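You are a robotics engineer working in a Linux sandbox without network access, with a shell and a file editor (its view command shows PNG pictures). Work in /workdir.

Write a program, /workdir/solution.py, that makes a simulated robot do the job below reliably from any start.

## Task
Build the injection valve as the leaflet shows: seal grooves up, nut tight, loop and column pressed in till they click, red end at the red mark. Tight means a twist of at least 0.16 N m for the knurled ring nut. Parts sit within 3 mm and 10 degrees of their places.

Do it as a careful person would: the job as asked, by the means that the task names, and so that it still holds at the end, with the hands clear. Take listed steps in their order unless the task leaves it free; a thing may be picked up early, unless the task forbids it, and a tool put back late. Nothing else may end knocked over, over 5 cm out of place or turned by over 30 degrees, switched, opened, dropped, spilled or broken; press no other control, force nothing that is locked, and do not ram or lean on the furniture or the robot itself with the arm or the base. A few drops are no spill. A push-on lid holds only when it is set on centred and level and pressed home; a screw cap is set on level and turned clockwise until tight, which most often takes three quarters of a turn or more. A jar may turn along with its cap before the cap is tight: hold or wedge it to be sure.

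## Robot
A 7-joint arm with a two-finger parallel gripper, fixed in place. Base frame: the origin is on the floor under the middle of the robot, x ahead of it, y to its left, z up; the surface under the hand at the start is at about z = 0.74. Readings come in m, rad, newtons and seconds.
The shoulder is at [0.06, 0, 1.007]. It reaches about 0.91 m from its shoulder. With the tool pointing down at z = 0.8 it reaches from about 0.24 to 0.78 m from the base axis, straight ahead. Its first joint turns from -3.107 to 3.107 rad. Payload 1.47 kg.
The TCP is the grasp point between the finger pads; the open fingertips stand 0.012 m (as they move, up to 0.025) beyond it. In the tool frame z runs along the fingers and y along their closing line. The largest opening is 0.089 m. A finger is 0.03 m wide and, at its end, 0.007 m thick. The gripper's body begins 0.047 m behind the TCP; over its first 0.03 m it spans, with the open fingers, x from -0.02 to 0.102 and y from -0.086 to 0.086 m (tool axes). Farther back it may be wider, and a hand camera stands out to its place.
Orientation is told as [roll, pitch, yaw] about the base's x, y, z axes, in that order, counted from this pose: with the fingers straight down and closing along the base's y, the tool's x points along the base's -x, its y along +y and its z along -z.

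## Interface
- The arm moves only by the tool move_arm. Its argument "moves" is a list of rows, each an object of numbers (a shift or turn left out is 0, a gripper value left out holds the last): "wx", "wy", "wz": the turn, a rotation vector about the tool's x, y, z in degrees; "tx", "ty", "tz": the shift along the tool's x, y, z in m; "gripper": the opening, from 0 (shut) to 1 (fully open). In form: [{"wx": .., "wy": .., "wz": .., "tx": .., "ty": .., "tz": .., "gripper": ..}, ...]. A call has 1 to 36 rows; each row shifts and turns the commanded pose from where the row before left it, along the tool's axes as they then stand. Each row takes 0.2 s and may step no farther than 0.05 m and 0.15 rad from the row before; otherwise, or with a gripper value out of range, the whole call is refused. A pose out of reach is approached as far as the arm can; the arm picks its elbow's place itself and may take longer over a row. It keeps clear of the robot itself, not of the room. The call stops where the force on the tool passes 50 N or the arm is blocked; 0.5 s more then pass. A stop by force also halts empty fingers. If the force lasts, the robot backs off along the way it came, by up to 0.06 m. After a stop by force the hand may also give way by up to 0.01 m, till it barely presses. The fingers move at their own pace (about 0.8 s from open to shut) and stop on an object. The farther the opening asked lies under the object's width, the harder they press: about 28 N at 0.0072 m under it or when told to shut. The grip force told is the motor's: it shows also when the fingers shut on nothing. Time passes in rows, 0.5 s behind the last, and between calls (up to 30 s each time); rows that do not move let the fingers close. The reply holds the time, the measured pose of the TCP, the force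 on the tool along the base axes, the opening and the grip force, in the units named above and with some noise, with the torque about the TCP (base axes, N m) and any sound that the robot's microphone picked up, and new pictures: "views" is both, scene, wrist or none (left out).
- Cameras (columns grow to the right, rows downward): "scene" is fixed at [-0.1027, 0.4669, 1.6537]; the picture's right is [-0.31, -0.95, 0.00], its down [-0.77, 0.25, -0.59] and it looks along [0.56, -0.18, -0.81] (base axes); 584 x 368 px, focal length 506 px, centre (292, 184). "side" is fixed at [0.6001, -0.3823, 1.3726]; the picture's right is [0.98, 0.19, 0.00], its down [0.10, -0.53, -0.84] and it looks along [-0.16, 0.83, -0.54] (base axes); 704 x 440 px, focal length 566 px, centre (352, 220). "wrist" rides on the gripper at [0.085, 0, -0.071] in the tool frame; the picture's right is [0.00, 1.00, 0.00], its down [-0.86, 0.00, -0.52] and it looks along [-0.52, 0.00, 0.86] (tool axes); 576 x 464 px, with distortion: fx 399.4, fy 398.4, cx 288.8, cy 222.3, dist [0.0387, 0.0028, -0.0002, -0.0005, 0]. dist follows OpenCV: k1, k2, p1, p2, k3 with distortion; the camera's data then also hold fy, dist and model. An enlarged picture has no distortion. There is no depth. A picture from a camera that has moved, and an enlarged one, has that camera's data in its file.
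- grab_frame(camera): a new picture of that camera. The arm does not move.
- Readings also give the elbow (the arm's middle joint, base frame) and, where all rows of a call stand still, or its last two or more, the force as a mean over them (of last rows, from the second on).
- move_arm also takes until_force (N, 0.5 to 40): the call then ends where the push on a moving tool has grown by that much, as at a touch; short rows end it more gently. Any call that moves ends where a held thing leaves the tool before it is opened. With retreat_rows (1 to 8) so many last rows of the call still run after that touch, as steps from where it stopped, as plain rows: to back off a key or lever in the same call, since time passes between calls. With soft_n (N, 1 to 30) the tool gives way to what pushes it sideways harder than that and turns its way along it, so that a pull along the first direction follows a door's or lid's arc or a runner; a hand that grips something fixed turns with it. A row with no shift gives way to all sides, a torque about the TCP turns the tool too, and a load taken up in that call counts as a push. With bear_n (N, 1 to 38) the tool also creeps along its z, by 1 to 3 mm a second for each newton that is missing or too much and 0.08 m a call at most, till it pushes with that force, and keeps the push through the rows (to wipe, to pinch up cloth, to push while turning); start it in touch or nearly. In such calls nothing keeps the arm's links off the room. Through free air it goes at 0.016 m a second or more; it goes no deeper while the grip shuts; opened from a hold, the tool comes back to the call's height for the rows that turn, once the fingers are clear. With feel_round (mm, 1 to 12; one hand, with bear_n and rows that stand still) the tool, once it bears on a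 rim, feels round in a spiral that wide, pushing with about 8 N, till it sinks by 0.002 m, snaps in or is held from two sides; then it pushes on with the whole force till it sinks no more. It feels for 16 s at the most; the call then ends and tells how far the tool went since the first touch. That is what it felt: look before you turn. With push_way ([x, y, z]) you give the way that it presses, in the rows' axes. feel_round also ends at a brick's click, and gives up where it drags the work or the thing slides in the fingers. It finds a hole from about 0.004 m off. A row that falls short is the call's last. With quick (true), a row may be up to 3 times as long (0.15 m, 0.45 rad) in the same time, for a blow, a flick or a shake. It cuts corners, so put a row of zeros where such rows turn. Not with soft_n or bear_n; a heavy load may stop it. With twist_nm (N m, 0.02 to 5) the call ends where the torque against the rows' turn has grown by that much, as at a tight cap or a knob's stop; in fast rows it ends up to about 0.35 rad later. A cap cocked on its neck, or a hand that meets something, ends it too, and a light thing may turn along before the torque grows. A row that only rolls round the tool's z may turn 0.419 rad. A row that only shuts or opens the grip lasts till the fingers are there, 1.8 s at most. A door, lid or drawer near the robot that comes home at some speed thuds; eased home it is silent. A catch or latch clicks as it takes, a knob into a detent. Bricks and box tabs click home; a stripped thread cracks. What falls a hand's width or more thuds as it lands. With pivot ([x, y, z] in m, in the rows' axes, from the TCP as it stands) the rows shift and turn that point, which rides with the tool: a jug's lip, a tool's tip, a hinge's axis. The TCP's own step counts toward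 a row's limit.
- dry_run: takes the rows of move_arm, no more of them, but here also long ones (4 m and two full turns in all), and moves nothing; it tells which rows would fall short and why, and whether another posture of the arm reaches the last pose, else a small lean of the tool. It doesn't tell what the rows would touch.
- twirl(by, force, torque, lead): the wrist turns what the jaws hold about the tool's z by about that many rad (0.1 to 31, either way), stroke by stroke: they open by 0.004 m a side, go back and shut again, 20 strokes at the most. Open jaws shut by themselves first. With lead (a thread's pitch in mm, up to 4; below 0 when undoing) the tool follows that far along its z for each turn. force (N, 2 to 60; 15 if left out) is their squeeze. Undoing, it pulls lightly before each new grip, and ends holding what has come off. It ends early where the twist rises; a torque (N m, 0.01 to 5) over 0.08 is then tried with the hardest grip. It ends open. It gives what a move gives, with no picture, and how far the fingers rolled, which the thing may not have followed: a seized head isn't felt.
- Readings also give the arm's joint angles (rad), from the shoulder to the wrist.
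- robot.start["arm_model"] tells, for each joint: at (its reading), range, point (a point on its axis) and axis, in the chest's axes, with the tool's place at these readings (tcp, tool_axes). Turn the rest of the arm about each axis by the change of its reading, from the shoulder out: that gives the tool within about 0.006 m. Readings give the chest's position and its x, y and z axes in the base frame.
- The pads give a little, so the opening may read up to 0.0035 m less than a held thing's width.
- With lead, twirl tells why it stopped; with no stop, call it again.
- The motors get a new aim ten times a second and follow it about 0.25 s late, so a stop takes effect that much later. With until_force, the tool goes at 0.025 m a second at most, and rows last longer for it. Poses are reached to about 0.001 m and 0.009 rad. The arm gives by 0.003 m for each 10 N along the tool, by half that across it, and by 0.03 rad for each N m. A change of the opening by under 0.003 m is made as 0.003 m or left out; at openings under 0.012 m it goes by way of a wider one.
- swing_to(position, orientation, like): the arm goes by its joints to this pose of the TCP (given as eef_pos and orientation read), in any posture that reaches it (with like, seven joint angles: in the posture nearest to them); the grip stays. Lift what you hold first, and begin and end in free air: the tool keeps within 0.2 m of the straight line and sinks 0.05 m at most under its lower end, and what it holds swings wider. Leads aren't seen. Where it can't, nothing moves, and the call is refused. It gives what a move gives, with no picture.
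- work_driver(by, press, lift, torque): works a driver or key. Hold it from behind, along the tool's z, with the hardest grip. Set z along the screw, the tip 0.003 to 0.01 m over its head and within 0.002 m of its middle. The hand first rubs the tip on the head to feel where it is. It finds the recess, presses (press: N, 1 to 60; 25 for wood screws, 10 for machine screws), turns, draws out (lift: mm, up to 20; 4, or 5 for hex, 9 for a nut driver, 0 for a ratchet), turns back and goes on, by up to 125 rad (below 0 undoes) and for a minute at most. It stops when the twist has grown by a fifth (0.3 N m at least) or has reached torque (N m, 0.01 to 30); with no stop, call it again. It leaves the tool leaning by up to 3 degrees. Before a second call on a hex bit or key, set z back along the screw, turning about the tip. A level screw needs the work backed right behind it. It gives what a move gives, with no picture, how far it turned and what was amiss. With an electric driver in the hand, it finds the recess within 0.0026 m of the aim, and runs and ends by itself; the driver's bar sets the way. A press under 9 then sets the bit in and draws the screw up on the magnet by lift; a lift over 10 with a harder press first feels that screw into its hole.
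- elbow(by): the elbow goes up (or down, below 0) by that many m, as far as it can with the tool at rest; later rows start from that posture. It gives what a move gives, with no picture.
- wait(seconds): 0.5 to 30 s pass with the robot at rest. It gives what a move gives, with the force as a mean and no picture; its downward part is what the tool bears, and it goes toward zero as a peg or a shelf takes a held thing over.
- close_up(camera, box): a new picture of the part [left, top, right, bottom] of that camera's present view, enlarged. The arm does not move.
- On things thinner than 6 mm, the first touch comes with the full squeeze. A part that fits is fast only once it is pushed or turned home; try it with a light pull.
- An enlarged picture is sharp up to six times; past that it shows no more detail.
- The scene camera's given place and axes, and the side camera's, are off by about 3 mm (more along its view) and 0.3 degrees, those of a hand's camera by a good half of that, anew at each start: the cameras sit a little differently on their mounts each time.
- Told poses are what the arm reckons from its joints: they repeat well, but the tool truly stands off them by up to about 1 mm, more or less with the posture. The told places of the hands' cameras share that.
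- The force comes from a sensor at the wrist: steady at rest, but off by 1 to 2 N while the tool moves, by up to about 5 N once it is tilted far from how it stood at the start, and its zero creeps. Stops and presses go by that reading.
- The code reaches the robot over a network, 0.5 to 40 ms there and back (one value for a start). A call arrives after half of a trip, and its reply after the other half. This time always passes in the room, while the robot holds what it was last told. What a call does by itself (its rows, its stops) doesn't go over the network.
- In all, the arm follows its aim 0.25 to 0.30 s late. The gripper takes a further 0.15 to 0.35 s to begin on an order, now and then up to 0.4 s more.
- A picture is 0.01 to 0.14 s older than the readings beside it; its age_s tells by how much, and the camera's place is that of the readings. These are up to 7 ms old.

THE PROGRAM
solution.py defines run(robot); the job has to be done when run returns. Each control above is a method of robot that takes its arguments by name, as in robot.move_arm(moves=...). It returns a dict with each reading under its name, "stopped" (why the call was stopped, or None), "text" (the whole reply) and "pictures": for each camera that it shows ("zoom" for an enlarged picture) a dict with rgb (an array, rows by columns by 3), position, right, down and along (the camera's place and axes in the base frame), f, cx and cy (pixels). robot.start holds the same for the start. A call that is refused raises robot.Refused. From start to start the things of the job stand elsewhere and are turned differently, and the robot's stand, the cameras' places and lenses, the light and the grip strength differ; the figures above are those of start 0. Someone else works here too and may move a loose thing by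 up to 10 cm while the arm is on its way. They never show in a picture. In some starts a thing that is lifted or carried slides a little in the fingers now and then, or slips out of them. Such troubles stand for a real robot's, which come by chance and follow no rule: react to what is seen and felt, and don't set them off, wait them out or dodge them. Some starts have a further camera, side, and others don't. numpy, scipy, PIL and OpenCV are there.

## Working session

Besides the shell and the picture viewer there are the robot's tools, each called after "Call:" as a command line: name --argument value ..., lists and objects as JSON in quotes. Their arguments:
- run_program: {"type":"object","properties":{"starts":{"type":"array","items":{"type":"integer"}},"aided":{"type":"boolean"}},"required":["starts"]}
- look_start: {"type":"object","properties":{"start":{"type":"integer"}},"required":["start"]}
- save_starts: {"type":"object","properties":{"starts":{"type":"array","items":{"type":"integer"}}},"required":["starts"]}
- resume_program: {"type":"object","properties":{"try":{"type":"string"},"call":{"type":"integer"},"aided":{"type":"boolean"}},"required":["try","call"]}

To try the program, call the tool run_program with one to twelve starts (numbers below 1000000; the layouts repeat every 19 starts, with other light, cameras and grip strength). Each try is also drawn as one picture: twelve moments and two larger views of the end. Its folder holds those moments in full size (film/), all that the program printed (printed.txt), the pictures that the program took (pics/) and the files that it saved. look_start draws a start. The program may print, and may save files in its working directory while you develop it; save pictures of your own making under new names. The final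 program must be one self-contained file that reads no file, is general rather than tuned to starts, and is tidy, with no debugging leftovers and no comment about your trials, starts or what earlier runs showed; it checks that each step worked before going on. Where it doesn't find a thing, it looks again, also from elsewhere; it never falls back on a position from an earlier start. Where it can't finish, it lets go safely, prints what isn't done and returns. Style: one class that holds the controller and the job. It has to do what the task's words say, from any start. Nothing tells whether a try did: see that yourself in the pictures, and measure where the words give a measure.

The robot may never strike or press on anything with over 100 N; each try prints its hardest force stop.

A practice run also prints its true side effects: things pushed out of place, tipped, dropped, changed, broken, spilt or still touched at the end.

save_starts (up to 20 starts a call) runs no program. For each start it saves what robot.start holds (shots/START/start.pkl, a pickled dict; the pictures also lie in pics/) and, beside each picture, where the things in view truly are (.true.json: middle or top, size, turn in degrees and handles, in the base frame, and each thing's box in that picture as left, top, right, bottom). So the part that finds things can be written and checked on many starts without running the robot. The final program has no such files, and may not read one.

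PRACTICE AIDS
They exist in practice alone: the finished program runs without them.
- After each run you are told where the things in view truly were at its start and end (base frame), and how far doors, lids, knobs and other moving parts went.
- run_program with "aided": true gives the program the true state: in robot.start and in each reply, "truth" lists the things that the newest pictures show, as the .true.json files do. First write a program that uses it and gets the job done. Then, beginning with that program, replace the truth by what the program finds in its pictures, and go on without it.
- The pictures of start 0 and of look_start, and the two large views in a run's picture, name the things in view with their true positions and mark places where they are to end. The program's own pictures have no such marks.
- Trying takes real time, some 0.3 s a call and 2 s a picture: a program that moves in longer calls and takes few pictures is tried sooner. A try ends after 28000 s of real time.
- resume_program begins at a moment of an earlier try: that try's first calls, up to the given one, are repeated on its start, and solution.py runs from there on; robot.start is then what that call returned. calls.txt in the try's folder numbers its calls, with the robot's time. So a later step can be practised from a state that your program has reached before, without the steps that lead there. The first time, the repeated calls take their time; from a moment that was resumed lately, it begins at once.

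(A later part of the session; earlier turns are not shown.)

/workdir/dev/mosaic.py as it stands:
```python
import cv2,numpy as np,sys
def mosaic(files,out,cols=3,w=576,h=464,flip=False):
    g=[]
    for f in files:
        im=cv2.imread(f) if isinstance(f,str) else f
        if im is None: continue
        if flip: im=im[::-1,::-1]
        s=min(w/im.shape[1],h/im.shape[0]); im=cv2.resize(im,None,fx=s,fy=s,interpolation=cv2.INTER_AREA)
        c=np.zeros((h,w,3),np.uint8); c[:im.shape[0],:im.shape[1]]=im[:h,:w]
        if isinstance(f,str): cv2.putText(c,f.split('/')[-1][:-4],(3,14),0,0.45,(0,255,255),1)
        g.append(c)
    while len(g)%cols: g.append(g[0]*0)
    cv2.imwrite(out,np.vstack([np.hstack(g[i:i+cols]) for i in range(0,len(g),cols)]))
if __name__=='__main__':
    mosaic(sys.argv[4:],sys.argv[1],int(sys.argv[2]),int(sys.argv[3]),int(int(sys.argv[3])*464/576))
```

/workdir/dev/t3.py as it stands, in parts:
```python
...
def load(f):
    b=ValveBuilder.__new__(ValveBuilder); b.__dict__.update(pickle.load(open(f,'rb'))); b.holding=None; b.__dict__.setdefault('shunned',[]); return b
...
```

Call:
run_program --starts '[1150,1151,1152,1153,1154,1155,1156,1157,1158,1159]'

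```text
start 1150: the program ran to its end; ended at 560 s after 301 calls; force stops 0; side effects: none; picture: runs/055_start1150/film.png
truly, at the start (base frame, m): thrust bearing middle [0.603, -0.061, 0.744], turned -65.0 degrees; rotor shaft middle [0.738, 0.115, 0.759], turned -162.0 degrees; rotor seal middle [0.413, 0.239, 0.744], turned 150.0 degrees; stator ring middle [0.815, 0.321, 0.753], turned -18.0 degrees; stator middle [0.683, -0.153, 0.751], turned -88.0 degrees; waste vial middle [0.686, 0.161, 0.764], turned 25.0 degrees; knurled ring nut middle [0.48, -0.143, 0.765], turned 95.0 degrees; sample loop middle [0.638, 0.243, 0.788], turned -111.0 degrees; trap column middle [0.485, -0.02, 0.747], turned 112.0 degrees; yellow stopcock middle [0.544, -0.216, 0.775], turned -90.0 degrees; blue stopcock middle [0.544, -0.26, 0.775], turned -90.0 degrees; blue sorbent cartridge middle [0.593, -0.216, 0.777], turned -90.0 degrees; yellow sorbent cartridge middle [0.593, -0.26, 0.777], turned -90.0 degrees; red stopcock middle [0.544, -0.304, 0.775], turned -90.0 degrees; blue fraction tube middle [0.637, -0.216, 0.789], turned -90.0 degrees; red fraction tube middle [0.637, -0.26, 0.789], turned -90.0 degrees
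truly, at the end (base frame, m): thrust bearing middle [0.561, 0.155, 0.817], turned -28.0 degrees; rotor shaft middle [0.56, 0.155, 0.818], turned -90.0 degrees; rotor seal middle [0.56, 0.155, 0.835], turned 90.0 degrees; stator ring middle [0.56, 0.155, 0.826], turned -90.0 degrees; stator middle [0.56, 0.155, 0.85], turned -91.0 degrees; waste vial middle [0.584, 0.055, 0.809], turned 11.0 degrees; knurled ring nut middle [0.56, 0.155, 0.827], turned 145.0 degrees; sample loop middle [0.56, 0.155, 0.885], turned -90.0 degrees; trap column middle [0.534, 0.063, 0.797], turned -90.0 degrees; valve parts stand middle [0.647, 0.266, 0.752], turned -111.0 degrees; valve leaflet middle [0.913, 0.056, 0.873], turned -92.0 degrees
install bearing: it slipped out of the fingers
install ring: it slipped out of the fingers
The valve is built.

start 1151: the program ran to its end; ended at 489 s after 257 calls; force stops 0; side effects: none; picture: runs/055_start1151/film.png
truly, at the start (base frame, m): thrust bearing middle [0.451, 0.272, 0.744], turned 88.0 degrees; rotor shaft middle [0.725, 0.309, 0.759], turned 16.0 degrees; rotor seal middle [0.372, 0.049, 0.744], turned 25.0 degrees; stator ring middle [0.357, 0.179, 0.753], turned 11.0 degrees; stator middle [0.547, 0.055, 0.751], turned -45.0 degrees; waste vial middle [0.538, 0.388, 0.764], turned -63.0 degrees; knurled ring nut middle [0.74, 0.053, 0.765], turned 31.0 degrees; sample loop middle [0.386, 0.248, 0.788], turned -3.0 degrees; trap column middle [0.606, 0.292, 0.747], turned 82.0 degrees
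truly, at the end (base frame, m): thrust bearing middle [0.495, 0.16, 0.817], turned 118.0 degrees; rotor shaft middle [0.495, 0.16, 0.818], turned 0.0 degrees; rotor seal middle [0.495, 0.16, 0.835], turned 0.0 degrees; stator ring middle [0.495, 0.16, 0.826], turned 0.0 degrees; stator middle [0.494, 0.16, 0.85], turned 0.0 degrees; waste vial middle [0.595, 0.185, 0.809], turned -66.0 degrees; knurled ring nut middle [0.495, 0.16, 0.827], turned 70.0 degrees; sample loop middle [0.494, 0.16, 0.885], turned 0.0 degrees; trap column middle [0.587, 0.134, 0.797], turned 1.0 degrees; valve parts stand middle [0.361, 0.25, 0.752], turned -3.0 degrees; valve leaflet middle [0.534, 0.544, 0.873], turned -5.0 degrees; blue fraction tube middle [0.866, 0.237, 0.789], turned 0.0 degrees; blue sorbent cartridge middle [0.866, 0.193, 0.777], turned 0.0 degrees; yellow stopcock middle [0.866, 0.145, 0.775], turned 0.0 degrees
truly, parts that move: centrifuge speed dial turns from 0 (shut) to 140 (open) degrees: 0 at the start, 0 to 0 on the way, 0 at the end
The valve is built.

start 1152: the program ran to its end; ended at 670 s after 350 calls; force stops 0; side effects: none; picture: runs/055_start1152/film.png
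truly, at the start (base frame, m): thrust bearing middle [0.515, 0.385, 0.744], turned -7.0 degrees; rotor shaft middle [0.665, 0.329, 0.759], turned 67.0 degrees; rotor seal middle [0.413, 0.464, 0.744], turned -67.0 degrees; stator ring middle [0.643, 0.21, 0.753], turned -17.0 degrees; stator middle [0.718, 0.166, 0.751], turned 80.0 degrees; waste vial middle [0.481, 0.126, 0.764], turned -169.0 degrees; knurled ring nut middle [0.515, 0.024, 0.765], turned -91.0 degrees; sample loop middle [0.635, 0.412, 0.788], turned -115.0 degrees; trap column middle [0.654, 0.092, 0.747], turned -112.0 degrees; yellow stopcock middle [0.544, -0.066, 0.775], turned -90.0 degrees; blue sorbent cartridge middle [0.593, -0.066, 0.777], turned -90.0 degrees; blue stopcock middle [0.544, -0.11, 0.775], turned -90.0 degrees; blue fraction tube middle [0.637, -0.066, 0.789], turned -90.0 degrees; yellow sorbent cartridge middle [0.593, -0.11, 0.777], turned -90.0 degrees; red stopcock middle [0.544, -0.154, 0.775], turned -90.0 degrees; red fraction tube middle [0.637, -0.11, 0.789], turned -90.0 degrees
truly, at the end (base frame, m): thrust bearing middle [0.56, 0.305, 0.817], turned -38.0 degrees; rotor shaft middle [0.56, 0.305, 0.818], turned 90.0 degrees; rotor seal middle [0.561, 0.305, 0.835], turned -90.0 degrees; stator ring middle [0.56, 0.305, 0.826], turned 90.0 degrees; stator middle [0.56, 0.305, 0.85], turned 90.0 degrees; waste vial middle [0.584, 0.205, 0.809], turned -149.0 degrees; knurled ring nut middle [0.56, 0.305, 0.826], turned -64.0 degrees; sample loop middle [0.56, 0.305, 0.885], turned -90.0 degrees; trap column middle [0.534, 0.213, 0.797], turned -89.0 degrees; valve parts stand middle [0.645, 0.435, 0.752], turned -115.0 degrees
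install stator: it slipped out of the fingers
The valve is built.

start 1153: the program ran to its end; ended at 1215 s after 655 calls; force stops 0; side effects: none; picture: runs/055_start1153/film.png
truly, at the start (base frame, m): thrust bearing middle [0.493, 0.594, 0.744], turned 138.0 degrees; rotor shaft middle [0.554, 0.52, 0.759], turned 163.0 degrees; rotor seal middle [0.291, 0.548, 0.744], turned -11.0 degrees; stator ring middle [0.37, 0.332, 0.753], turned -21.0 degrees; stator middle [0.483, 0.285, 0.751], turned 47.0 degrees; waste vial middle [0.596, 0.34, 0.764], turned -101.0 degrees; knurled ring nut middle [0.526, 0.216, 0.765], turned -147.0 degrees; sample loop middle [0.426, 0.57, 0.788], turned -33.0 degrees; trap column middle [0.548, 0.352, 0.747], turned 40.0 degrees
truly, at the end (base frame, m): thrust bearing middle [0.393, 0.47, 0.817], turned 123.0 degrees; rotor shaft middle [0.393, 0.471, 0.818], turned 134.0 degrees; rotor seal middle [0.393, 0.471, 0.835], turned -46.0 degrees; stator ring middle [0.393, 0.47, 0.826], turned -45.0 degrees; stator middle [0.393, 0.47, 0.85], turned 135.0 degrees; waste vial middle [0.48, 0.417, 0.809], turned -82.0 degrees; knurled ring nut middle [0.393, 0.47, 0.827], turned -122.0 degrees; sample loop middle [0.393, 0.47, 0.885], turned -45.0 degrees; trap column middle [0.439, 0.387, 0.797], turned -45.0 degrees; valve parts stand middle [0.405, 0.584, 0.752], turned -32.0 degrees; valve leaflet middle [0.668, 0.681, 0.873], turned -58.0 degrees
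install rotor: it slipped out of the fingers
install rotor: it sits badly in the fingers
install seal: it slipped out of the fingers
install ring: it slipped out of the fingers
The valve is built.

start 1154: the program ran to its end; ended at 476 s after 250 calls; force stops 0; side effects: none; picture: runs/055_start1154/film.png
truly, at the start (base frame, m): thrust bearing middle [0.292, 0.649, 0.744], turned -21.0 degrees; rotor shaft middle [0.209, 0.425, 0.759], turned 49.0 degrees; rotor seal middle [0.209, 0.514, 0.744], turned 38.0 degrees; stator ring middle [0.267, 0.398, 0.753], turned 67.0 degrees; stator middle [0.458, 0.606, 0.751], turned 53.0 degrees; waste vial middle [0.592, 0.385, 0.764], turned 124.0 degrees; knurled ring nut middle [0.44, 0.254, 0.765], turned -97.0 degrees; sample loop middle [0.492, 0.679, 0.788], turned -68.0 degrees; trap column middle [0.519, 0.376, 0.747], turned -13.0 degrees
truly, at the end (base frame, m): thrust bearing middle [0.322, 0.541, 0.817], turned -21.0 degrees; rotor shaft middle [0.322, 0.541, 0.818], turned -45.0 degrees; rotor seal middle [0.322, 0.541, 0.835], turned -45.0 degrees; stator ring middle [0.322, 0.541, 0.826], turned 135.0 degrees; stator middle [0.322, 0.541, 0.85], turned 135.0 degrees; waste vial middle [0.41, 0.487, 0.809], turned -173.0 degrees; knurled ring nut middle [0.322, 0.541, 0.827], turned -45.0 degrees; sample loop middle [0.322, 0.541, 0.885], turned -45.0 degrees; trap column middle [0.369, 0.457, 0.797], turned -45.0 degrees; valve parts stand middle [0.483, 0.702, 0.752], turned -68.0 degrees
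The valve is built.

start 1155: the program ran to its end; ended at 487 s after 256 calls; force stops 0; side effects: none; picture: runs/055_start1155/film.png
truly, at the start (base frame, m): thrust bearing middle [0.587, 0.269, 0.744], turned 129.0 degrees; rotor shaft middle [0.397, 0.148, 0.759], turned -165.0 degrees; rotor seal middle [0.344, 0.167, 0.744], turned -119.0 degrees; stator ring middle [0.467, 0.019, 0.753], turned -35.0 degrees; stator middle [0.532, 0.341, 0.751], turned -61.0 degrees; waste vial middle [0.664, 0.113, 0.764], turned 94.0 degrees; knurled ring nut middle [0.757, 0.008, 0.765], turned 42.0 degrees; sample loop middle [0.402, 0.289, 0.788], turned -28.0 degrees; trap column middle [0.68, 0.251, 0.747], turned 113.0 degrees; valve parts stand middle [0.38, 0.301, 0.752], turned -28.0 degrees
truly, at the end (base frame, m): thrust bearing middle [0.495, 0.16, 0.817], turned 160.0 degrees; rotor shaft middle [0.495, 0.16, 0.818], turned 179.0 degrees; rotor seal middle [0.495, 0.16, 0.835], turned 179.0 degrees; stator ring middle [0.495, 0.16, 0.826], turned 0.0 degrees; stator middle [0.495, 0.16, 0.85], turned 0.0 degrees; waste vial middle [0.595, 0.184, 0.809], turned 118.0 degrees; knurled ring nut middle [0.495, 0.16, 0.827], turned 79.0 degrees; sample loop middle [0.495, 0.16, 0.885], turned 0.0 degrees; trap column middle [0.587, 0.134, 0.797], turned 0.0 degrees; valve parts stand middle [0.38, 0.301, 0.752], turned -28.0 degrees; valve leaflet middle [0.641, 0.518, 0.873], turned 6.0 degrees; blue fraction tube middle [0.866, 0.237, 0.789], turned 0.0 degrees; blue sorbent cartridge middle [0.866, 0.193, 0.777], turned 0.0 degrees; yellow stopcock middle [0.866, 0.145, 0.775], turned 0.0 degrees
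truly, parts that move: centrifuge speed dial turns from 0 (shut) to 140 (open) degrees: 0 at the start, 0 to 0 on the way, 0 at the end
The valve is built.

start 1156: the program ran to its end; ended at 525 s after 282 calls; force stops 0; side effects: none; picture: runs/055_start1156/film.png
truly, at the start (base frame, m): thrust bearing middle [0.605, 0.021, 0.744], turned 24.0 degrees; rotor shaft middle [0.67, -0.08, 0.759], turned 113.0 degrees; rotor seal middle [0.373, 0.255, 0.744], turned -86.0 degrees; stator ring middle [0.7, 0.285, 0.753], turned -170.0 degrees; stator middle [0.718, 0.165, 0.751], turned 20.0 degrees; waste vial middle [0.533, -0.069, 0.764], turned 83.0 degrees; knurled ring nut middle [0.386, -0.158, 0.765], turned 159.0 degrees; sample loop middle [0.624, 0.213, 0.788], turned -78.0 degrees; trap column middle [0.489, -0.119, 0.747], turned -173.0 degrees; yellow stopcock middle [0.494, -0.216, 0.775], turned -90.0 degrees; blue sorbent cartridge middle [0.543, -0.216, 0.777], turned -90.0 degrees; blue fraction tube middle [0.587, -0.216, 0.789], turned -90.0 degrees; blue stopcock middle [0.494, -0.26, 0.775], turned -90.0 degrees
truly, at the end (base frame, m): thrust bearing middle [0.51, 0.155, 0.817], turned 50.0 degrees; rotor shaft middle [0.51, 0.155, 0.818], turned 90.0 degrees; rotor seal middle [0.511, 0.155, 0.835], turned -90.0 degrees; stator ring middle [0.51, 0.155, 0.826], turned 90.0 degrees; stator middle [0.51, 0.155, 0.85], turned 90.0 degrees; waste vial middle [0.535, 0.055, 0.809], turned 90.0 degrees; knurled ring nut middle [0.51, 0.155, 0.827], turned -135.0 degrees; sample loop middle [0.51, 0.155, 0.885], turned -89.0 degrees; trap column middle [0.484, 0.063, 0.797], turned -91.0 degrees; valve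 parts stand middle [0.619, 0.237, 0.752], turned -77.0 degrees; valve leaflet middle [0.906, 0.131, 0.873], turned -86.0 degrees
install bearing: it slipped out of the fingers
The valve is built.

start 1157: the program ran to its end; ended at 525 s after 276 calls; force stops 0; side effects: none; picture: runs/055_start1157/film.png
truly, at the start (base frame, m): thrust bearing middle [0.287, 0.436, 0.744], turned -117.0 degrees; rotor shaft middle [0.519, 0.492, 0.759], turned -40.0 degrees; rotor seal middle [0.232, 0.58, 0.744], turned 56.0 degrees; stator ring middle [0.333, 0.717, 0.753], turned -128.0 degrees; stator middle [0.306, 0.315, 0.751], turned 78.0 degrees; waste vial middle [0.573, 0.416, 0.764], turned -21.0 degrees; knurled ring nut middle [0.541, 0.272, 0.765], turned -18.0 degrees; sample loop middle [0.424, 0.585, 0.788], turned -50.0 degrees; trap column middle [0.539, 0.372, 0.747], turned 140.0 degrees; yellow stopcock middle [0.609, 0.232, 0.775], turned -45.0 degrees; blue stopcock middle [0.64, 0.201, 0.775], turned -45.0 degrees; red stopcock middle [0.671, 0.17, 0.775], turned -45.0 degrees; blue sorbent cartridge middle [0.643, 0.266, 0.777], turned -45.0 degrees; yellow sorbent cartridge middle [0.674, 0.235, 0.777], turned -45.0 degrees; red sorbent cartridge middle [0.705, 0.204, 0.777], turned -45.0 degrees; blue fraction tube middle [0.674, 0.298, 0.789], turned -45.0 degrees
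truly, at the end (base frame, m): thrust bearing middle [0.357, 0.506, 0.817], turned -137.0 degrees; rotor shaft middle [0.358, 0.506, 0.818], turned -46.0 degrees; rotor seal middle [0.357, 0.506, 0.835], turned -46.0 degrees; stator ring middle [0.357, 0.506, 0.826], turned 135.0 degrees; stator middle [0.358, 0.505, 0.85], turned 135.0 degrees; waste vial middle [0.445, 0.452, 0.809], turned -9.0 degrees; knurled ring nut middle [0.357, 0.506, 0.827], turned 3.0 degrees; sample loop middle [0.358, 0.505, 0.885], turned -45.0 degrees; trap column middle [0.404, 0.422, 0.797], turned -45.0 degrees; valve parts stand middle [0.408, 0.604, 0.752], turned -50.0 degrees; valve leaflet middle [0.619, 0.724, 0.873], turned -43.0 degrees
The valve is built.

start 1158: the program ran to its end; ended at 665 s after 373 calls; force stops 0; side effects: none; picture: runs/055_start1158/film.png
truly, at the start (base frame, m): thrust bearing middle [0.427, 0.103, 0.744], turned -113.0 degrees; rotor shaft middle [0.382, 0.181, 0.759], turned -99.0 degrees; rotor seal middle [0.449, 0.381, 0.744], turned 145.0 degrees; stator ring middle [0.537, 0.437, 0.753], turned 137.0 degrees; stator middle [0.641, 0.152, 0.751], turned -99.0 degrees; waste vial middle [0.698, 0.034, 0.764], turned 1.0 degrees; knurled ring nut middle [0.483, 0.004, 0.765], turned -134.0 degrees; sample loop middle [0.631, 0.342, 0.788], turned -79.0 degrees; trap column middle [0.58, -0.021, 0.747], turned -103.0 degrees; blue fraction tube middle [0.587, -0.116, 0.789], turned -90.0 degrees; blue sorbent cartridge middle [0.543, -0.116, 0.777], turned -90.0 degrees; yellow stopcock middle [0.494, -0.116, 0.775], turned -90.0 degrees; red fraction tube middle [0.587, -0.16, 0.789], turned -90.0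 degrees; yellow sorbent cartridge middle [0.543, -0.16, 0.777], turned -90.0 degrees; blue stopcock middle [0.494, -0.16, 0.775], turned -90.0 degrees; vacuum gauge middle [0.631, -0.16, 0.788], turned -90.0 degrees
truly, at the end (base frame, m): thrust bearing middle [0.51, 0.255, 0.817], turned -98.0 degrees; rotor shaft middle [0.51, 0.255, 0.818], turned -89.0 degrees; rotor seal middle [0.51, 0.255, 0.835], turned 91.0 degrees; stator ring middle [0.51, 0.255, 0.826], turned 90.0 degrees; stator middle [0.51, 0.255, 0.85], turned -90.0 degrees; waste vial middle [0.535, 0.155, 0.809], turned 28.0 degrees; knurled ring nut middle [0.51, 0.255, 0.827], turned -97.0 degrees; sample loop middle [0.51, 0.255, 0.885], turned -90.0 degrees; trap column middle [0.484, 0.163, 0.797], turned -90.0 degrees; valve parts stand middle [0.626, 0.366, 0.752], turned -79.0 degrees; valve leaflet middle [0.894, 0.167, 0.873], turned -83.0 degrees
The valve is built.

start 1159: the program ran to its end; ended at 856 s after 549 calls; force stops 0; side effects: none; picture: runs/055_start1159/film.png
truly, at the start (base frame, m): thrust bearing middle [0.411, 0.308, 0.744], turned 45.0 degrees; rotor shaft middle [0.521, 0.471, 0.759], turned -120.0 degrees; rotor seal middle [0.303, 0.606, 0.744], turned 69.0 degrees; stator ring middle [0.353, 0.367, 0.753], turned 87.0 degrees; stator middle [0.299, 0.425, 0.751], turned -48.0 degrees; waste vial middle [0.616, 0.475, 0.764], turned -150.0 degrees; knurled ring nut middle [0.501, 0.158, 0.765], turned -86.0 degrees; sample loop middle [0.472, 0.606, 0.788], turned -22.0 degrees; trap column middle [0.638, 0.266, 0.747], turned 54.0 degrees; valve parts stand middle [0.448, 0.616, 0.752], turned -22.0 degrees
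truly, at the end (base frame, m): thrust bearing middle [0.392, 0.47, 0.817], turned 44.0 degrees; rotor shaft middle [0.393, 0.47, 0.818], turned -45.0 degrees; rotor seal middle [0.392, 0.47, 0.835], turned -45.0 degrees; stator ring middle [0.393, 0.47, 0.826], turned 135.0 degrees; stator middle [0.392, 0.47, 0.85], turned -45.0 degrees; waste vial middle [0.481, 0.417, 0.809], turned -144.0 degrees; knurled ring nut middle [0.393, 0.47, 0.827], turned -56.0 degrees; sample loop middle [0.392, 0.47, 0.885], turned -45.0 degrees; trap column middle [0.439, 0.387, 0.797], turned -45.0 degrees; valve parts stand middle [0.448, 0.616, 0.752], turned -22.0 degrees; valve leaflet middle [0.738, 0.642, 0.873], turned -31.0 degrees
install seal: the fingers missed it
install seal: it slipped out of the fingers
install column: the fingers missed it
install column: the fingers missed it
install column: the fingers missed it
install column: the fingers missed it
install column: it was not found
install column: the fingers missed it
The valve is built.
```

```bash
cd /workdir && python3 - <<'EOF'
import cv2,glob,numpy as np
ims=[]
for s in range(1150,1160):
    im=cv2.imread(f'runs/055_start{s}/film.png')[600:,640:]
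    z=sorted(glob.glob(f'runs/055_start{s}/pics/*_zoom.png'))
    im=cv2.resize(im[:,70:570],(400,320)); cv2.putText(im,str(s),(5,20),0,0.7,(0,0,255),2); ims.append(im)
ims+= [np.zeros_like(ims[0])]*2
cv2.imwrite('/tmp/m.png',np.vstack([np.hstack(ims[i:i+4]) for i in (0,4,8)]))
EOF
awk '{printf "%s:%s:%s ", $1,$2,substr($4,1,5)}' runs/055_start1159/calls.txt | fold -w 200 | sed -n '5,60p' | cut -c1-200
```

```text
b_ 60:38.6:swing 61:38.6:grab_ 62:39.9:move_ 63:39.9:grab_ 64:41.0:move_ 65:41.0:grab_ 66:68.9:move_ 67:68.9:close 68:73.1:move_ 69:73.1:close 70:77.0:move_ 71:77.0:close 72:81.0:move_ 73:81.0:close 7
4:82.6:move_ 75:84.4:swing 76:85.9:move_ 77:85.9:close 78:93.3:move_ 79:95.4:move_ 80:95.4:close 81:96.5:move_ 82:98.6:move_ 83:100.4:move_ 84:101.7:move_ 85:105.6:move_ 86:105.6:close 87:105.7:close 
88:107.3:move_ 89:110.2:move_ 90:111.4:move_ 91:112.7:move_ 92:112.7:close 93:118.5:move_ 94:120.1:move_ 95:120.1:close 96:121.3:move_ 97:123.4:move_ 98:124.8:move_ 99:126.1:move_ 100:130.3:move_ 101:
130.3:close 102:130.6:close 103:132.0:move_ 104:138.5:move_ 105:139.7:move_ 106:141.0:move_ 107:141.0:close 108:146.1:move_ 109:148.2:move_ 110:148.2:close 111:149.3:move_ 112:151.5:move_ 113:152.8:mo
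ve_ 114:154.2:move_ 115:155.5:move_ 116:157.8:move_ 117:161.8:move_ 118:161.8:grab_ 119:161.8:close 120:162.1:close 121:162.3:close 122:162.6:close 123:162.9:close 124:165.6:move_ 125:165.6:close 126:
171.6:move_ 127:173.7:move_ 128:173.7:close 129:174.8:move_ 130:177.0:move_ 131:178.8:move_ 132:180.2:move_ 133:183.7:move_ 134:185.0:move_ 135:189.0:move_ 136:189.0:grab_ 137:189.0:close 138:189.3:cl
ose 139:189.6:close 140:189.9:close 141:190.1:close 142:193.1:move_ 143:193.1:close 144:199.2:move_ 145:201.3:move_ 146:201.3:close 147:202.5:move_ 148:203.2:move_ 149:205.3:move_ 150:207.2:move_ 151:
208.5:move_ 152:213.2:move_ 153:213.2:close 154:213.4:close 155:214.9:move_ 156:215.6:move_ 157:218.7:move_ 158:219.8:move_ 159:221.1:move_ 160:221.2:close 161:224.7:move_ 162:227.3:move_ 163:227.3:cl
ose 164:228.4:move_ 165:231.0:move_ 166:232.1:move_ 167:233.4:move_ 168:237.4:move_ 169:237.4:close 170:237.6:close 171:239.0:move_ 172:246.8:move_ 173:249.2:move_ 174:250.3:move_ 175:251.8:move_ 176:
251.8:close 177:254.7:move_ 178:257.1:move_ 179:257.1:close 180:258.3:move_ 181:260.4:move_ 182:261.7:move_ 183:263.1:move_ 184:266.5:move_ 185:266.5:close 186:266.7:close 187:268.1:move_ 188:271.5:mo
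ve_ 189:272.6:move_ 190:273.9:move_ 191:273.9:close 192:277.6:move_ 193:278.9:move_ 194:278.9:close 195:280.0:move_ 196:282.1:move_ 197:284.1:move_ 198:285.4:move_ 199:291.2:move_ 200:291.2:close 201:
291.3:close 202:292.7:move_ 203:300.5:move_ 204:308.1:move_ 205:309.5:move_ 206:310.8:move_ 207:310.9:close 208:313.2:move_ 209:315.9:move_ 210:358.6:twirl 211:395.6:twirl 212:396.7:move_ 213:397.7:mo
ve_ 214:398.8:move_ 215:400.3:move_ 216:400.4:close 217:406.9:move_ 218:406.9:close 219:407.9:move_ 220:410.3:move_ 221:411.9:move_ 222:413.3:move_ 223:417.4:move_ 224:417.5:close 225:417.8:close 226:
419.2:move_ 227:421.4:move_ 228:425.9:move_ 229:427.6:move_ 230:428.7:move_ 231:430.1:move_ 232:430.1:close 233:432.6:move_ 234:433.3:move_ 235:434.3:move_ 236:435.6:move_ 237:437.5:move_ 238:439.3:mo
ve_ 239:441.0:move_ 240:443.7:move_ 241:445.1:move_ 242:445.1:close 243:449.4:move_ 244:451.5:move_ 245:451.5:close 246:452.6:move_ 247:453.4:move_ 248:454.9:move_ 249:455.6:move_ 250:457.1:move_ 251:
459.2:move_ 252:462.8:move_ 253:462.8:grab_ 254:462.8:close 255:463.1:close 256:463.3:close 257:465.8:move_ 258:465.8:close 259:475.1:move_ 260:477.9:move_ 261:477.9:close 262:479.1:move_ 263:480.6:mo
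ve_ 264:481.4:move_ 265:482.7:move_ 266:484.9:move_ 267:491.0:move_ 268:491.0:grab_ 269:491.1:close 270:491.4:close 271:491.5:close 272:494.3:move_ 273:494.3:close 274:501.8:move_ 275:504.5:move_ 276:
504.6:close 277:505.6:move_ 278:507.2:move_ 279:508.0:move_ 280:509.3:move_ 281:511.6:move_ 282:515.1:move_ 283:515.1:grab_ 284:515.2:close 285:515.4:close 286:515.6:close 287:518.2:move_ 288:518.2:cl
ose 289:528.2:move_ 290:531.0:move_ 291:531.0:close 292:532.1:move_ 293:533.6:move_ 294:534.3:move_ 295:535.6:move_ 296:537.8:move_ 297:544.2:move_ 298:544.2:grab_ 299:544.2:close 300:544.5:close 301:
544.6:close 302:547.2:move_ 303:547.2:close 304:549.8:move_ 305:549.8:grab_ 306:549.9:close 307:550.1:close 308:552.4:move_ 309:552.5:close 310:555.6:move_ 311:555.6:grab_ 312:555.7:close 313:555.9:cl
ose 314:559.8:move_ 315:559.8:grab_ 316:560.0:close 317:560.4:close 318:561.0:close 319:561.0:close 320:564.1:move_ 321:564.1:close 322:566.1:move_ 323:566.1:close 324:569.0:move_ 325:569.1:grab_ 326:
569.2:close 327:569.4:close 328:570.6:close 329:573.7:move_ 330:573.8:close 331:576.5:move_ 332:576.6:grab_ 333:576.7:close 334:577.4:close 335:578.5:close 336:581.9:move_ 337:581.9:close 338:586.3:mo
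ve_ 339:586.3:grab_ 340:586.3:close 341:587.2:move_ 342:588.9:swing 343:590.0:move_ 344:590.0:grab_ 345:590.1:close 346:590.3:close 347:590.5:close 348:592.2:move_ 349:592.3:close 350:595.0:move_ 351:
595.0:grab_ 352:595.2:close 353:595.4:close 354:595.7:close 355:597.0:close 356:597.1:close 357:599.6:move_ 358:599.6:close 359:603.2:move_ 360:603.2:close 361:606.7:move_ 362:606.7:grab_ 363:606.8:cl
ose 364:607.0:close 365:607.2:close 366:609.7:move_ 367:609.7:close 368:612.9:move_ 369:612.9:grab_ 370:615.9:move_ 371:616.0:grab_ 372:620.0:move_ 373:620.0:grab_ 374:620.0:close 375:620.3:close 376:
620.4:close 377:622.6:move_ 378:622.6:close 379:627.2:move_ 380:627.2:grab_ 381:627.3:close 382:630.8:move_ 383:630.8:grab_ 384:631.6:move_ 385:634.1:swing 386:636.0:move_ 387:636.0:grab_ 388:636.2:cl
ose 389:636.3:close 390:636.8:close 391:637.4:close 392:637.7:close 393:641.0:move_ 394:641.0:close 395:643.6:move_ 396:643.6:grab_ 397:643.8:close 398:643.9:close 399:646.3:move_ 400:646.3:close 401:
649.9:move_ 402:649.9:grab_ 403:650.0:close 404:650.2:close 405:650.7:close 406:651.4:close 407:654.9:move_ 408:655.0:close 409:659.5:move_ 410:659.5:grab_ 411:659.5:close 412:659.7:close 413:662.1:mo
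ve_ 414:664.2:swing 415:665.3:move_ 416:665.3:grab_ 417:665.3:close 418:665.6:close 419:665.9:close 420:669.1:move_ 421:669.1:grab_ 422:669.2:close 423:669.4:close 424:669.6:close 425:671.9:move_ 426:
672.0:close 427:675.6:move_ 428:675.6:grab_ 429:675.8:close 430:676.2:close 431:679.1:move_ 432:679.1:close 433:680.1:move_ 434:682.0:move_ 435:682.0:grab_ 436:682.1:close 437:682.4:close 438:682.5:cl
ose 439:684.9:move_ 440:684.9:close 441:691.9:move_ 442:694.6:move_ 443:694.6:close 444:695.7:move_ 445:697.5:move_ 446:698.3:move_ 447:699.6:move_ 448:701.7:move_ 449:704.9:move_ 450:704.9:grab_ 451:
704.9:close 452:705.2:close 453:705.4:close 454:707.8:move_ 455:707.8:close 456:721.2:move_ 457:722.0:move_ 458:724.8:move_ 459:724.8:close 460:725.9:move_ 461:728.0:move_ 462:729.8:move_ 463:731.1:mo
ve_ 464:734.4:move_ 465:736.9:move_ 466:736.9:close 467:738.5:move_ 468:740.6:move_ 469:741.7:move_ 470:743.2:move_ 471:745.4:move_ 472:752.5:move_ 473:752.5:grab_ 474:752.7:close 475:752.8:close 476:
755.0:move_ 477:755.0:close 478:757.4:move_ 479:757.4:grab_ 480:757.6:close 481:757.7:close 482:758.7:close 483:762.3:move_ 484:762.3:close 485:764.2:move_ 486:764.3:grab_ 487:764.4:close 488:764.6:cl
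ose 489:765.1:close 490:766.1:close 491:769.2:move_ 492:769.2:close 493:773.0:move_ 494:773.0:grab_ 495:773.0:close 496:773.3:close 497:773.4:close 498:774.5:close 499:778.0:move_ 500:778.0:close 501:
783.3:move_ 502:785.5:move_ 503:785.5:close 504:786.5:move_ 505:788.7:move_ 506:789.8:move_ 507:791.1:move_ 508:796.9:move_ 509:796.9:close 510:797.2:close 511:798.6:move_ 512:800.8:move_ 513:801.9:mo
ve_ 514:803.4:move_ 515:803.4:close 516:806.0:move_ 517:806.8:move_ 518:807.7:move_ 519:809.2:move_ 520:811.2:move_ 521:812.9:move_ 522:814.6:move_ 523:817.4:move_ 524:818.8:move_ 525:818.9:close 526:
823.6:move_ 527:825.0:move_ 528:825.0:close 529:826.0:move_ 530:826.8:move_ 531:829.3:move_ 532:831.1:move_ 533:832.5:move_ 534:836.1:move_ 535:836.1:close 536:836.3:close 537:837.7:move_ 538:839.7:mo
ve_ 539:844.3:move_ 540:847.2:move_ 541:848.9:move_ 542:850.4:move_ 543:850.4:close 544:850.6:close 545:854.5:move_ 546:854.5:close 547:854.7:close 548:855.0:close 549:855.9:move_ 
```

View /tmp/m.png

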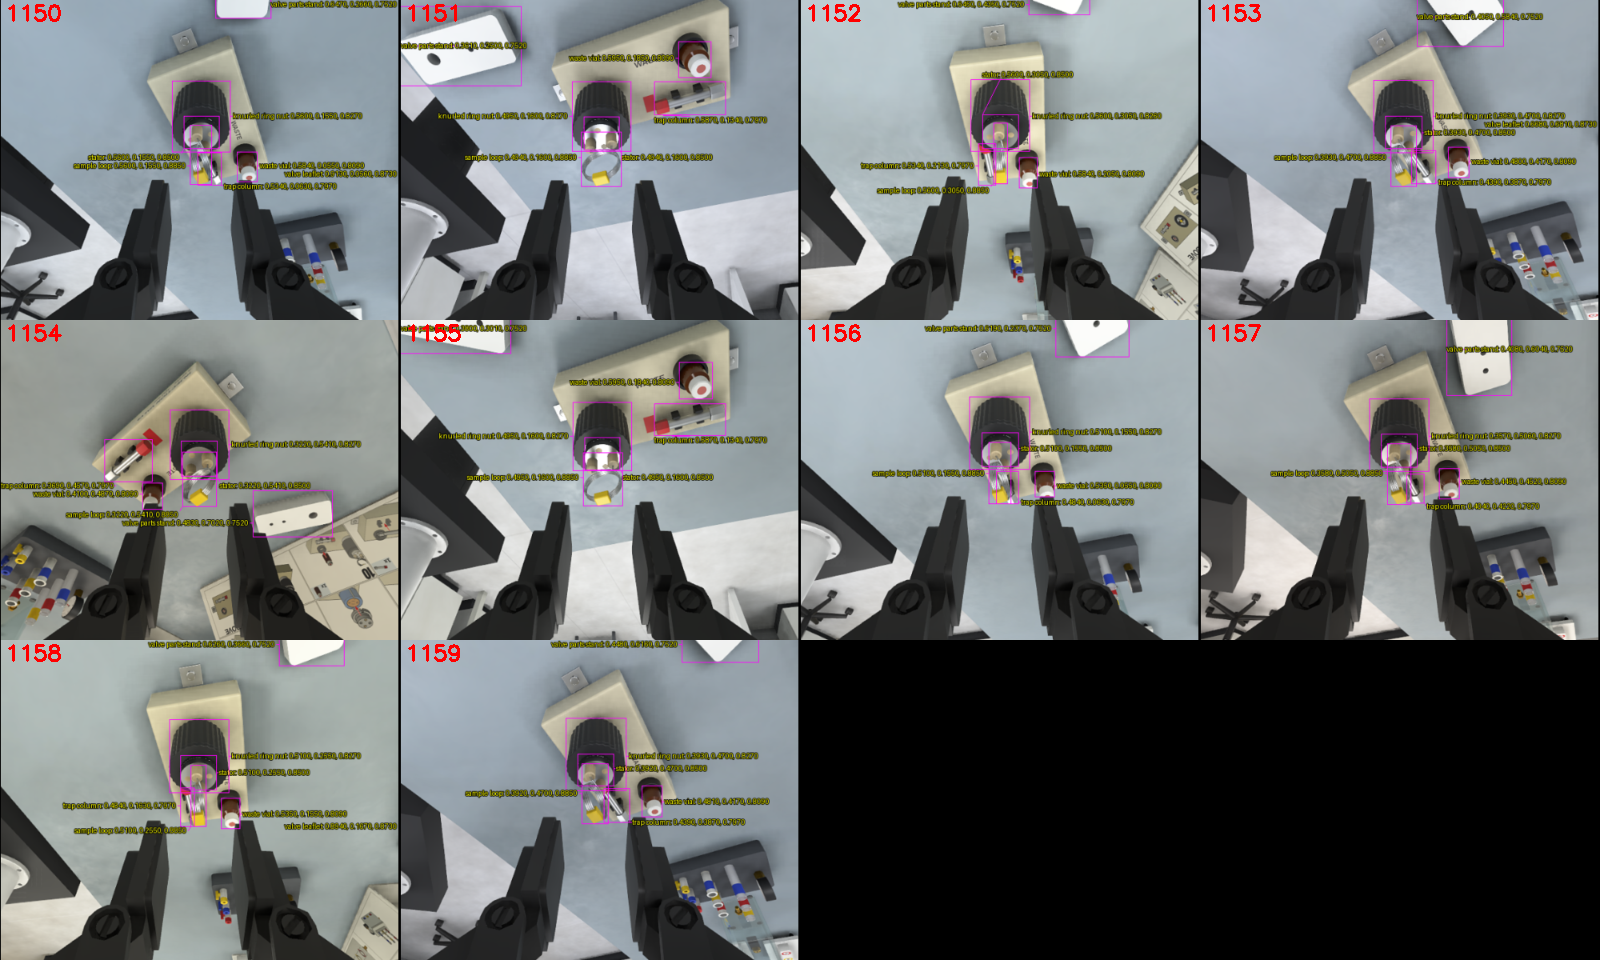

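View /workdir/runs/055_start1159/film.png

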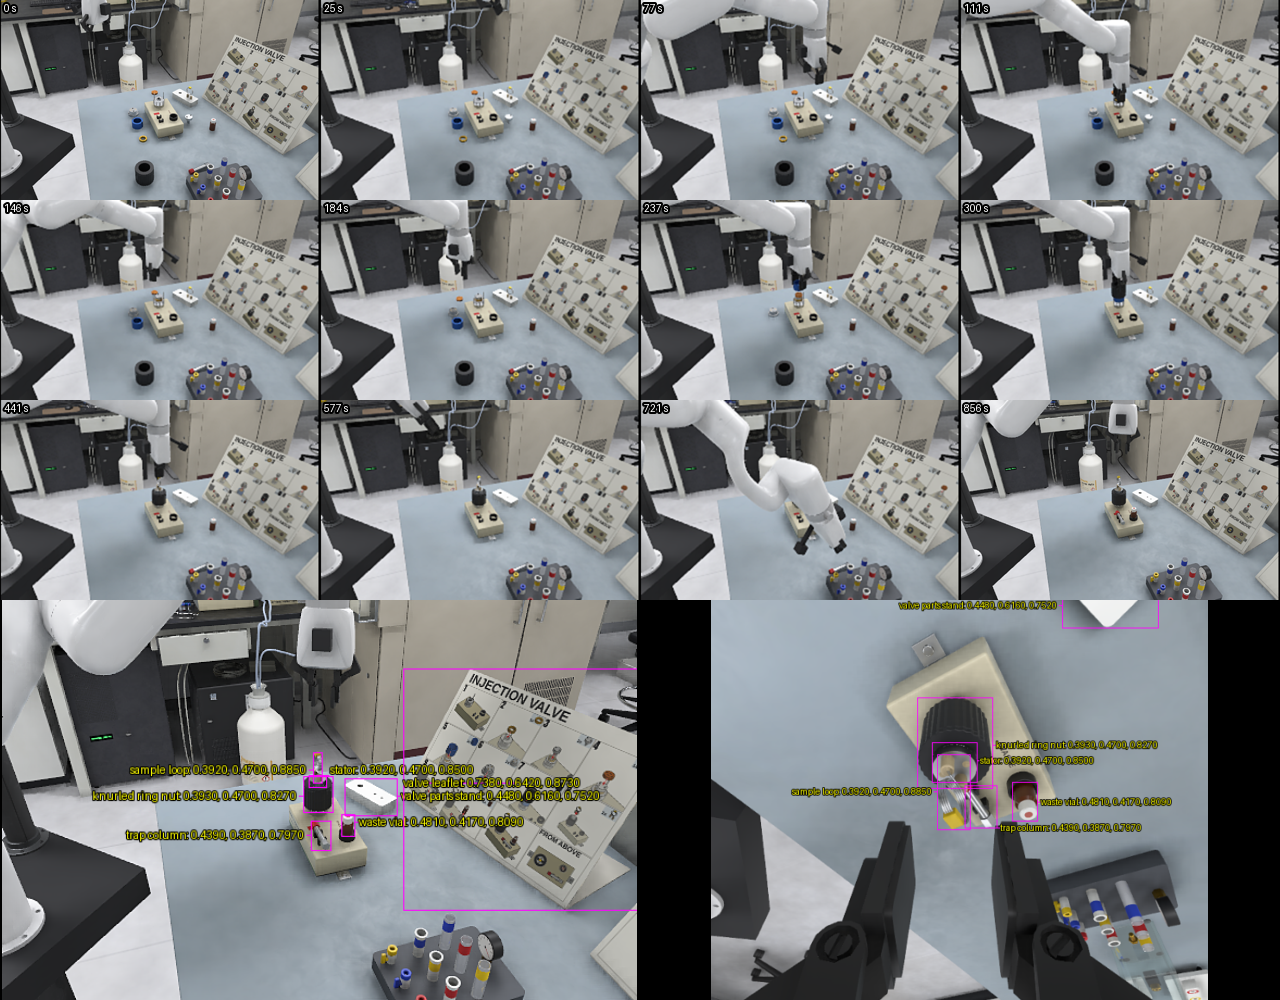

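```bash
cd /workdir && python3 - <<'EOF'
import glob,json,re
calls=[l.split() for l in open('runs/055_start1159/calls.txt')]
pics=sorted(glob.glob('runs/055_start1159/pics/*_zoom.png')+glob.glob('runs/055_start1159/pics/*_wrist.png'))
cam=[c for c in calls if c[3] in('close_up','grab_frame')]
print(len(pics),len(cam))
m={int(c[0]):p for c,p in zip(cam,pics[len(pics)-len(cam):])}
want=[245,261,276,291,443,459,503,124+1,110,128]
print(' '.join(m[k] for k in want))
open('/tmp/l','w').write(' '.join(m[k] for k in [245,261,276,291,443,459,503,110,128]))
for k in want:
    j=json.load(open(m[k][:-4]+'.json')); print(k,j['position'],j['along'])
EOF
python3 dev/mosaic.py /tmp/m.png 3 500 $(cat /tmp/l)
```

```text
254 253
runs/055_start1159/pics/278_zoom.png runs/055_start1159/pics/295_zoom.png runs/055_start1159/pics/311_zoom.png runs/055_start1159/pics/327_zoom.png runs/055_start1159/pics/484_zoom.png runs/055_start1159/pics/501_zoom.png runs/055_start1159/pics/546_zoom.png runs/055_start1159/pics/144_zoom.png runs/055_start1159/pics/127_zoom.png runs/055_start1159/pics/148_zoom.png
245 [0.7122, 0.3731, 0.8743] [-0.3055, -0.4251, -0.8521]
261 [0.6121, 0.2307, 0.8739] [0.3005, 0.42, -0.8564]
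276 [0.7132, 0.3679, 0.8739] [-0.3059, -0.4215, -0.8537]
291 [0.6176, 0.2388, 0.8858] [0.2301, 0.3133, -0.9214]
443 [0.6686, 0.3084, 0.8756] [-0.3064, -0.4177, -0.8554]
459 [0.5607, 0.1613, 0.8335] [0.4818, 0.6629, -0.5731]
503 [0.4814, 0.3449, 0.8624] [0.015, -0.634, -0.7733]
125 [0.0736, 0.5487, 1.1399] [-0.0035, 0.0026, -1.0]
110 [0.386, 0.6219, 0.8745] [-0.5135, -0.0824, -0.8542]
128 [0.1854, 0.6258, 0.8754] [0.272, -0.4411, -0.8553]
```

View /tmp/m.png

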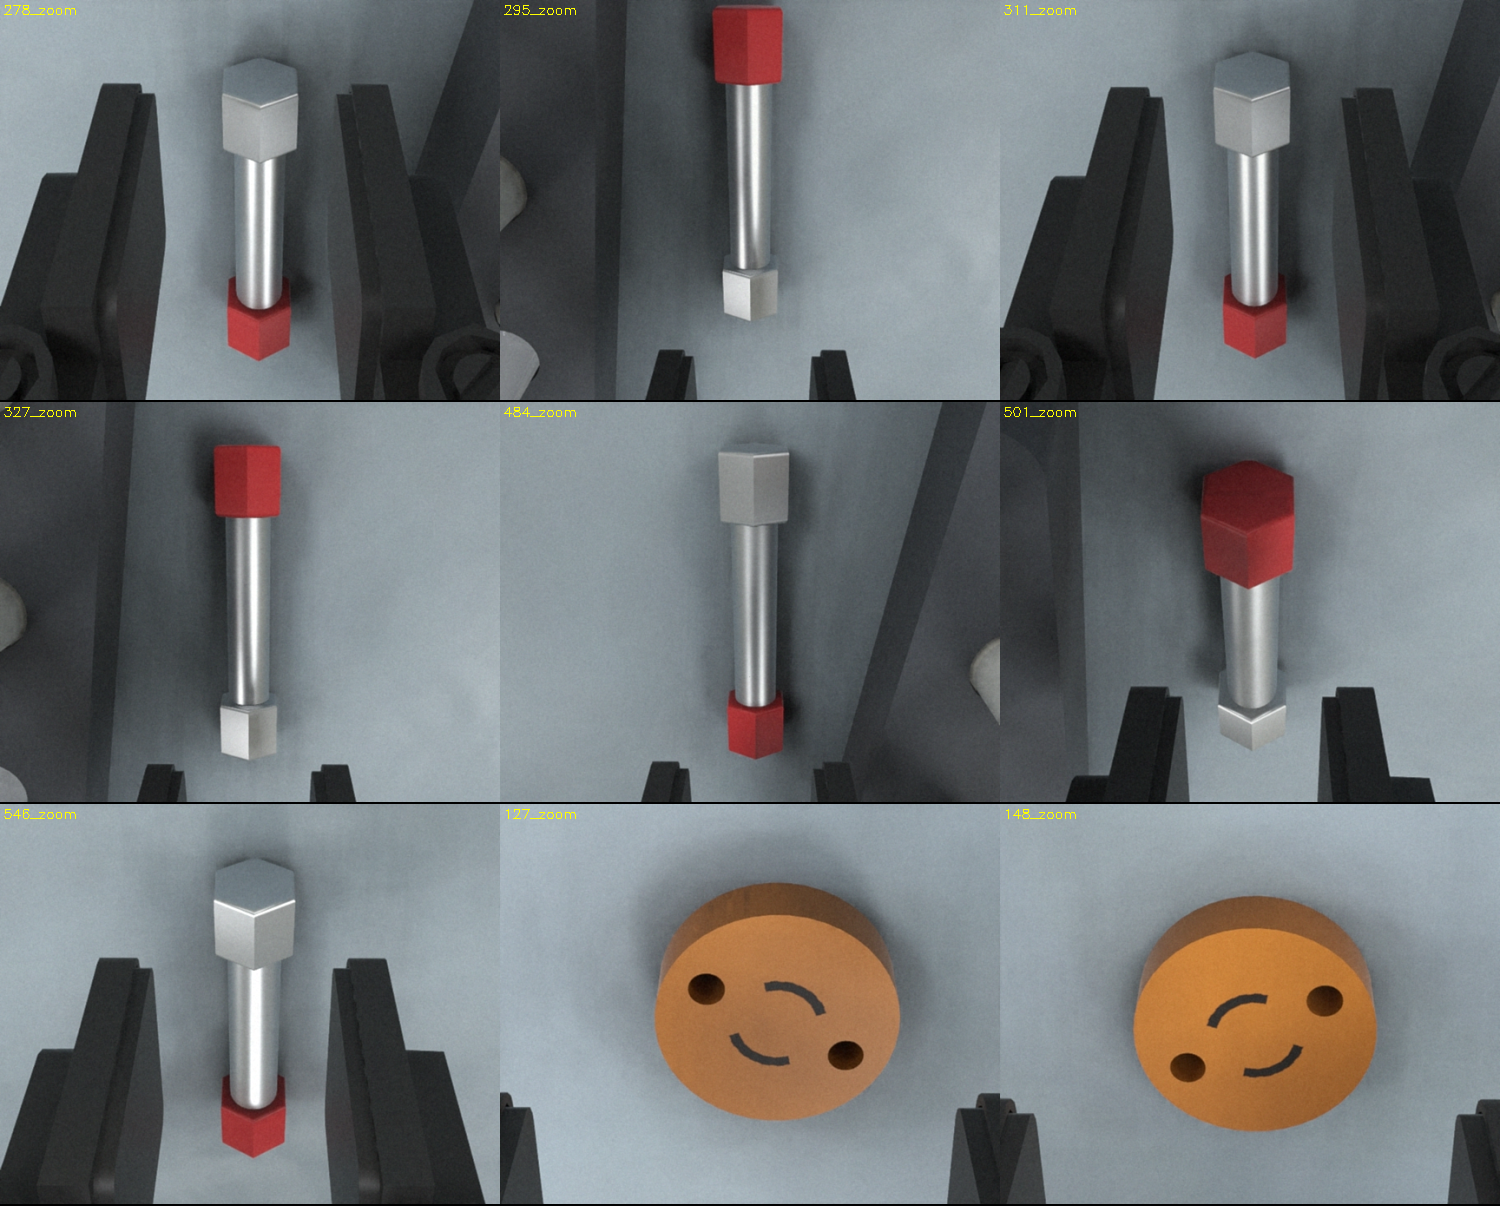

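```bash
cd /workdir && cat > solution.py <<'EOF'
def run(robot):
    r = robot.start
    print([l for l in r["text"].split("\n") if not l.startswith(("joint", "elbow", "chest"))])
    r = robot.move_arm(moves=[dict(tz=0.001)] * 6, until_force=5, views="both")
    print([l for l in r["text"].split("\n") if not l.startswith(("joint", "elbow", "chest"))][:12])
    tr = r["truth"]
    tr = tr.get("things", []) if isinstance(tr, dict) else tr
    for t in tr:
        if abs(t["centre"][0] - 0.66) < 0.15 and abs(t["centre"][1] - 0.24) < 0.15:
            print(t["name"], t["centre"], t.get("size"), t.get("yaw"))
    robot.grab_frame(camera="scene")
    try:
        robot.grab_frame(camera="side")
    except robot.Refused:
        pass
EOF
```

```text
(no output)
```

Call:
resume_program --try "055_start1159" --call 248 --aided true

```text
start 1159: the program ran to its end; ended at 457 s after 3 calls; force stops 0; side effects: sp tube blue is still touched; picture: runs/056_start1159/film.png
truly, at the start (base frame, m): thrust bearing middle [0.411, 0.308, 0.744], turned 45.0 degrees; rotor shaft middle [0.521, 0.471, 0.759], turned -120.0 degrees; rotor seal middle [0.303, 0.606, 0.744], turned 69.0 degrees; stator ring middle [0.353, 0.367, 0.753], turned 87.0 degrees; stator middle [0.299, 0.425, 0.751], turned -48.0 degrees; waste vial middle [0.616, 0.475, 0.764], turned -150.0 degrees; knurled ring nut middle [0.501, 0.158, 0.765], turned -86.0 degrees; sample loop middle [0.472, 0.606, 0.788], turned -22.0 degrees; trap column middle [0.638, 0.266, 0.747], turned 54.0 degrees; valve parts stand middle [0.448, 0.616, 0.752], turned -22.0 degrees
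truly, at the end (base frame, m): stator middle [0.392, 0.47, 0.85], turned -45.0 degrees; knurled ring nut middle [0.393, 0.47, 0.827], turned -56.0 degrees; sample loop middle [0.392, 0.47, 0.885], turned -45.0 degrees; trap column middle [0.638, 0.266, 0.747], turned 54.0 degrees; blue fraction tube middle [0.71, 0.262, 0.79], turned -45.0 degrees; blue sorbent cartridge middle [0.678, 0.231, 0.777], turned -45.0 degrees; red fraction tube middle [0.74, 0.231, 0.789], turned -45.0 degrees; yellow stopcock middle [0.644, 0.197, 0.775], turned -45.0 degrees; cartridge stand middle [0.725, 0.216, 0.753], turned -45.0 degrees; yellow sorbent cartridge middle [0.709, 0.2, 0.777], turned -45.0 degrees; vacuum gauge middle [0.772, 0.262, 0.788], turned -45.0 degrees; blue stopcock middle [0.675, 0.166, 0.775], turned -45.0 degrees; yellow fraction tube middle [0.771, 0.2, 0.789], turned -45.0 degrees; red sorbent cartridge middle [0.74, 0.169, 0.777], turned -45.0 degrees; red stopcock middle [0.706, 0.135, 0.775], turned -45.0 degrees; vacuum tank middle [0.886, 0.061, 0.786], turned -45.0 degrees
['t: 454.9', 'eef_pos: [0.6641, 0.3022, 0.7902]', 'orientation: [0.007, 0.002, -2.201]', 'ft_force: [0.3, 0.6, 1.0]', 'torque: [-0.11, 0.03, 0.01]', 'width: 0.0248', 'finger_force: 0.2', "stopped in row 5: the force on the tool changed by as much as was asked; the commanded pose now lies on the row's line, as far along as the tool got"]
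['t: 456.8', 'eef_pos: [0.664, 0.302, 0.7901]', 'orientation: [0.007, 0.003, -2.201]', 'ft_force: [0.7, 0.3, 1.6]', 'torque: [-0.1, 0.06, 0.01]', 'width: 0.0248', 'finger_force: 0.0', "stopped in row 6: the force on the tool changed by as much as was asked; the commanded pose now lies on the row's line, as far along as the tool got"]
trap column [0.638, 0.266, 0.747] [0.072, 0.016, 0.014] 54.0
blue fraction tube [0.71, 0.262, 0.79] [0.016, 0.016, 0.075] -45.0
blue sorbent cartridge [0.678, 0.231, 0.777] [0.015, 0.015, 0.066] -45.0
red fraction tube [0.74, 0.231, 0.789] [0.016, 0.016, 0.075] -45.0
yellow stopcock [0.644, 0.197, 0.775] [0.014, 0.023, 0.035] -45.0
cartridge stand [0.725, 0.216, 0.753] [0.132, 0.176, 0.026] -45.0
yellow sorbent cartridge [0.709, 0.2, 0.777] [0.015, 0.015, 0.066] -45.0
vacuum gauge [0.772, 0.262, 0.788] [0.04, 0.016, 0.061] -45.0
```

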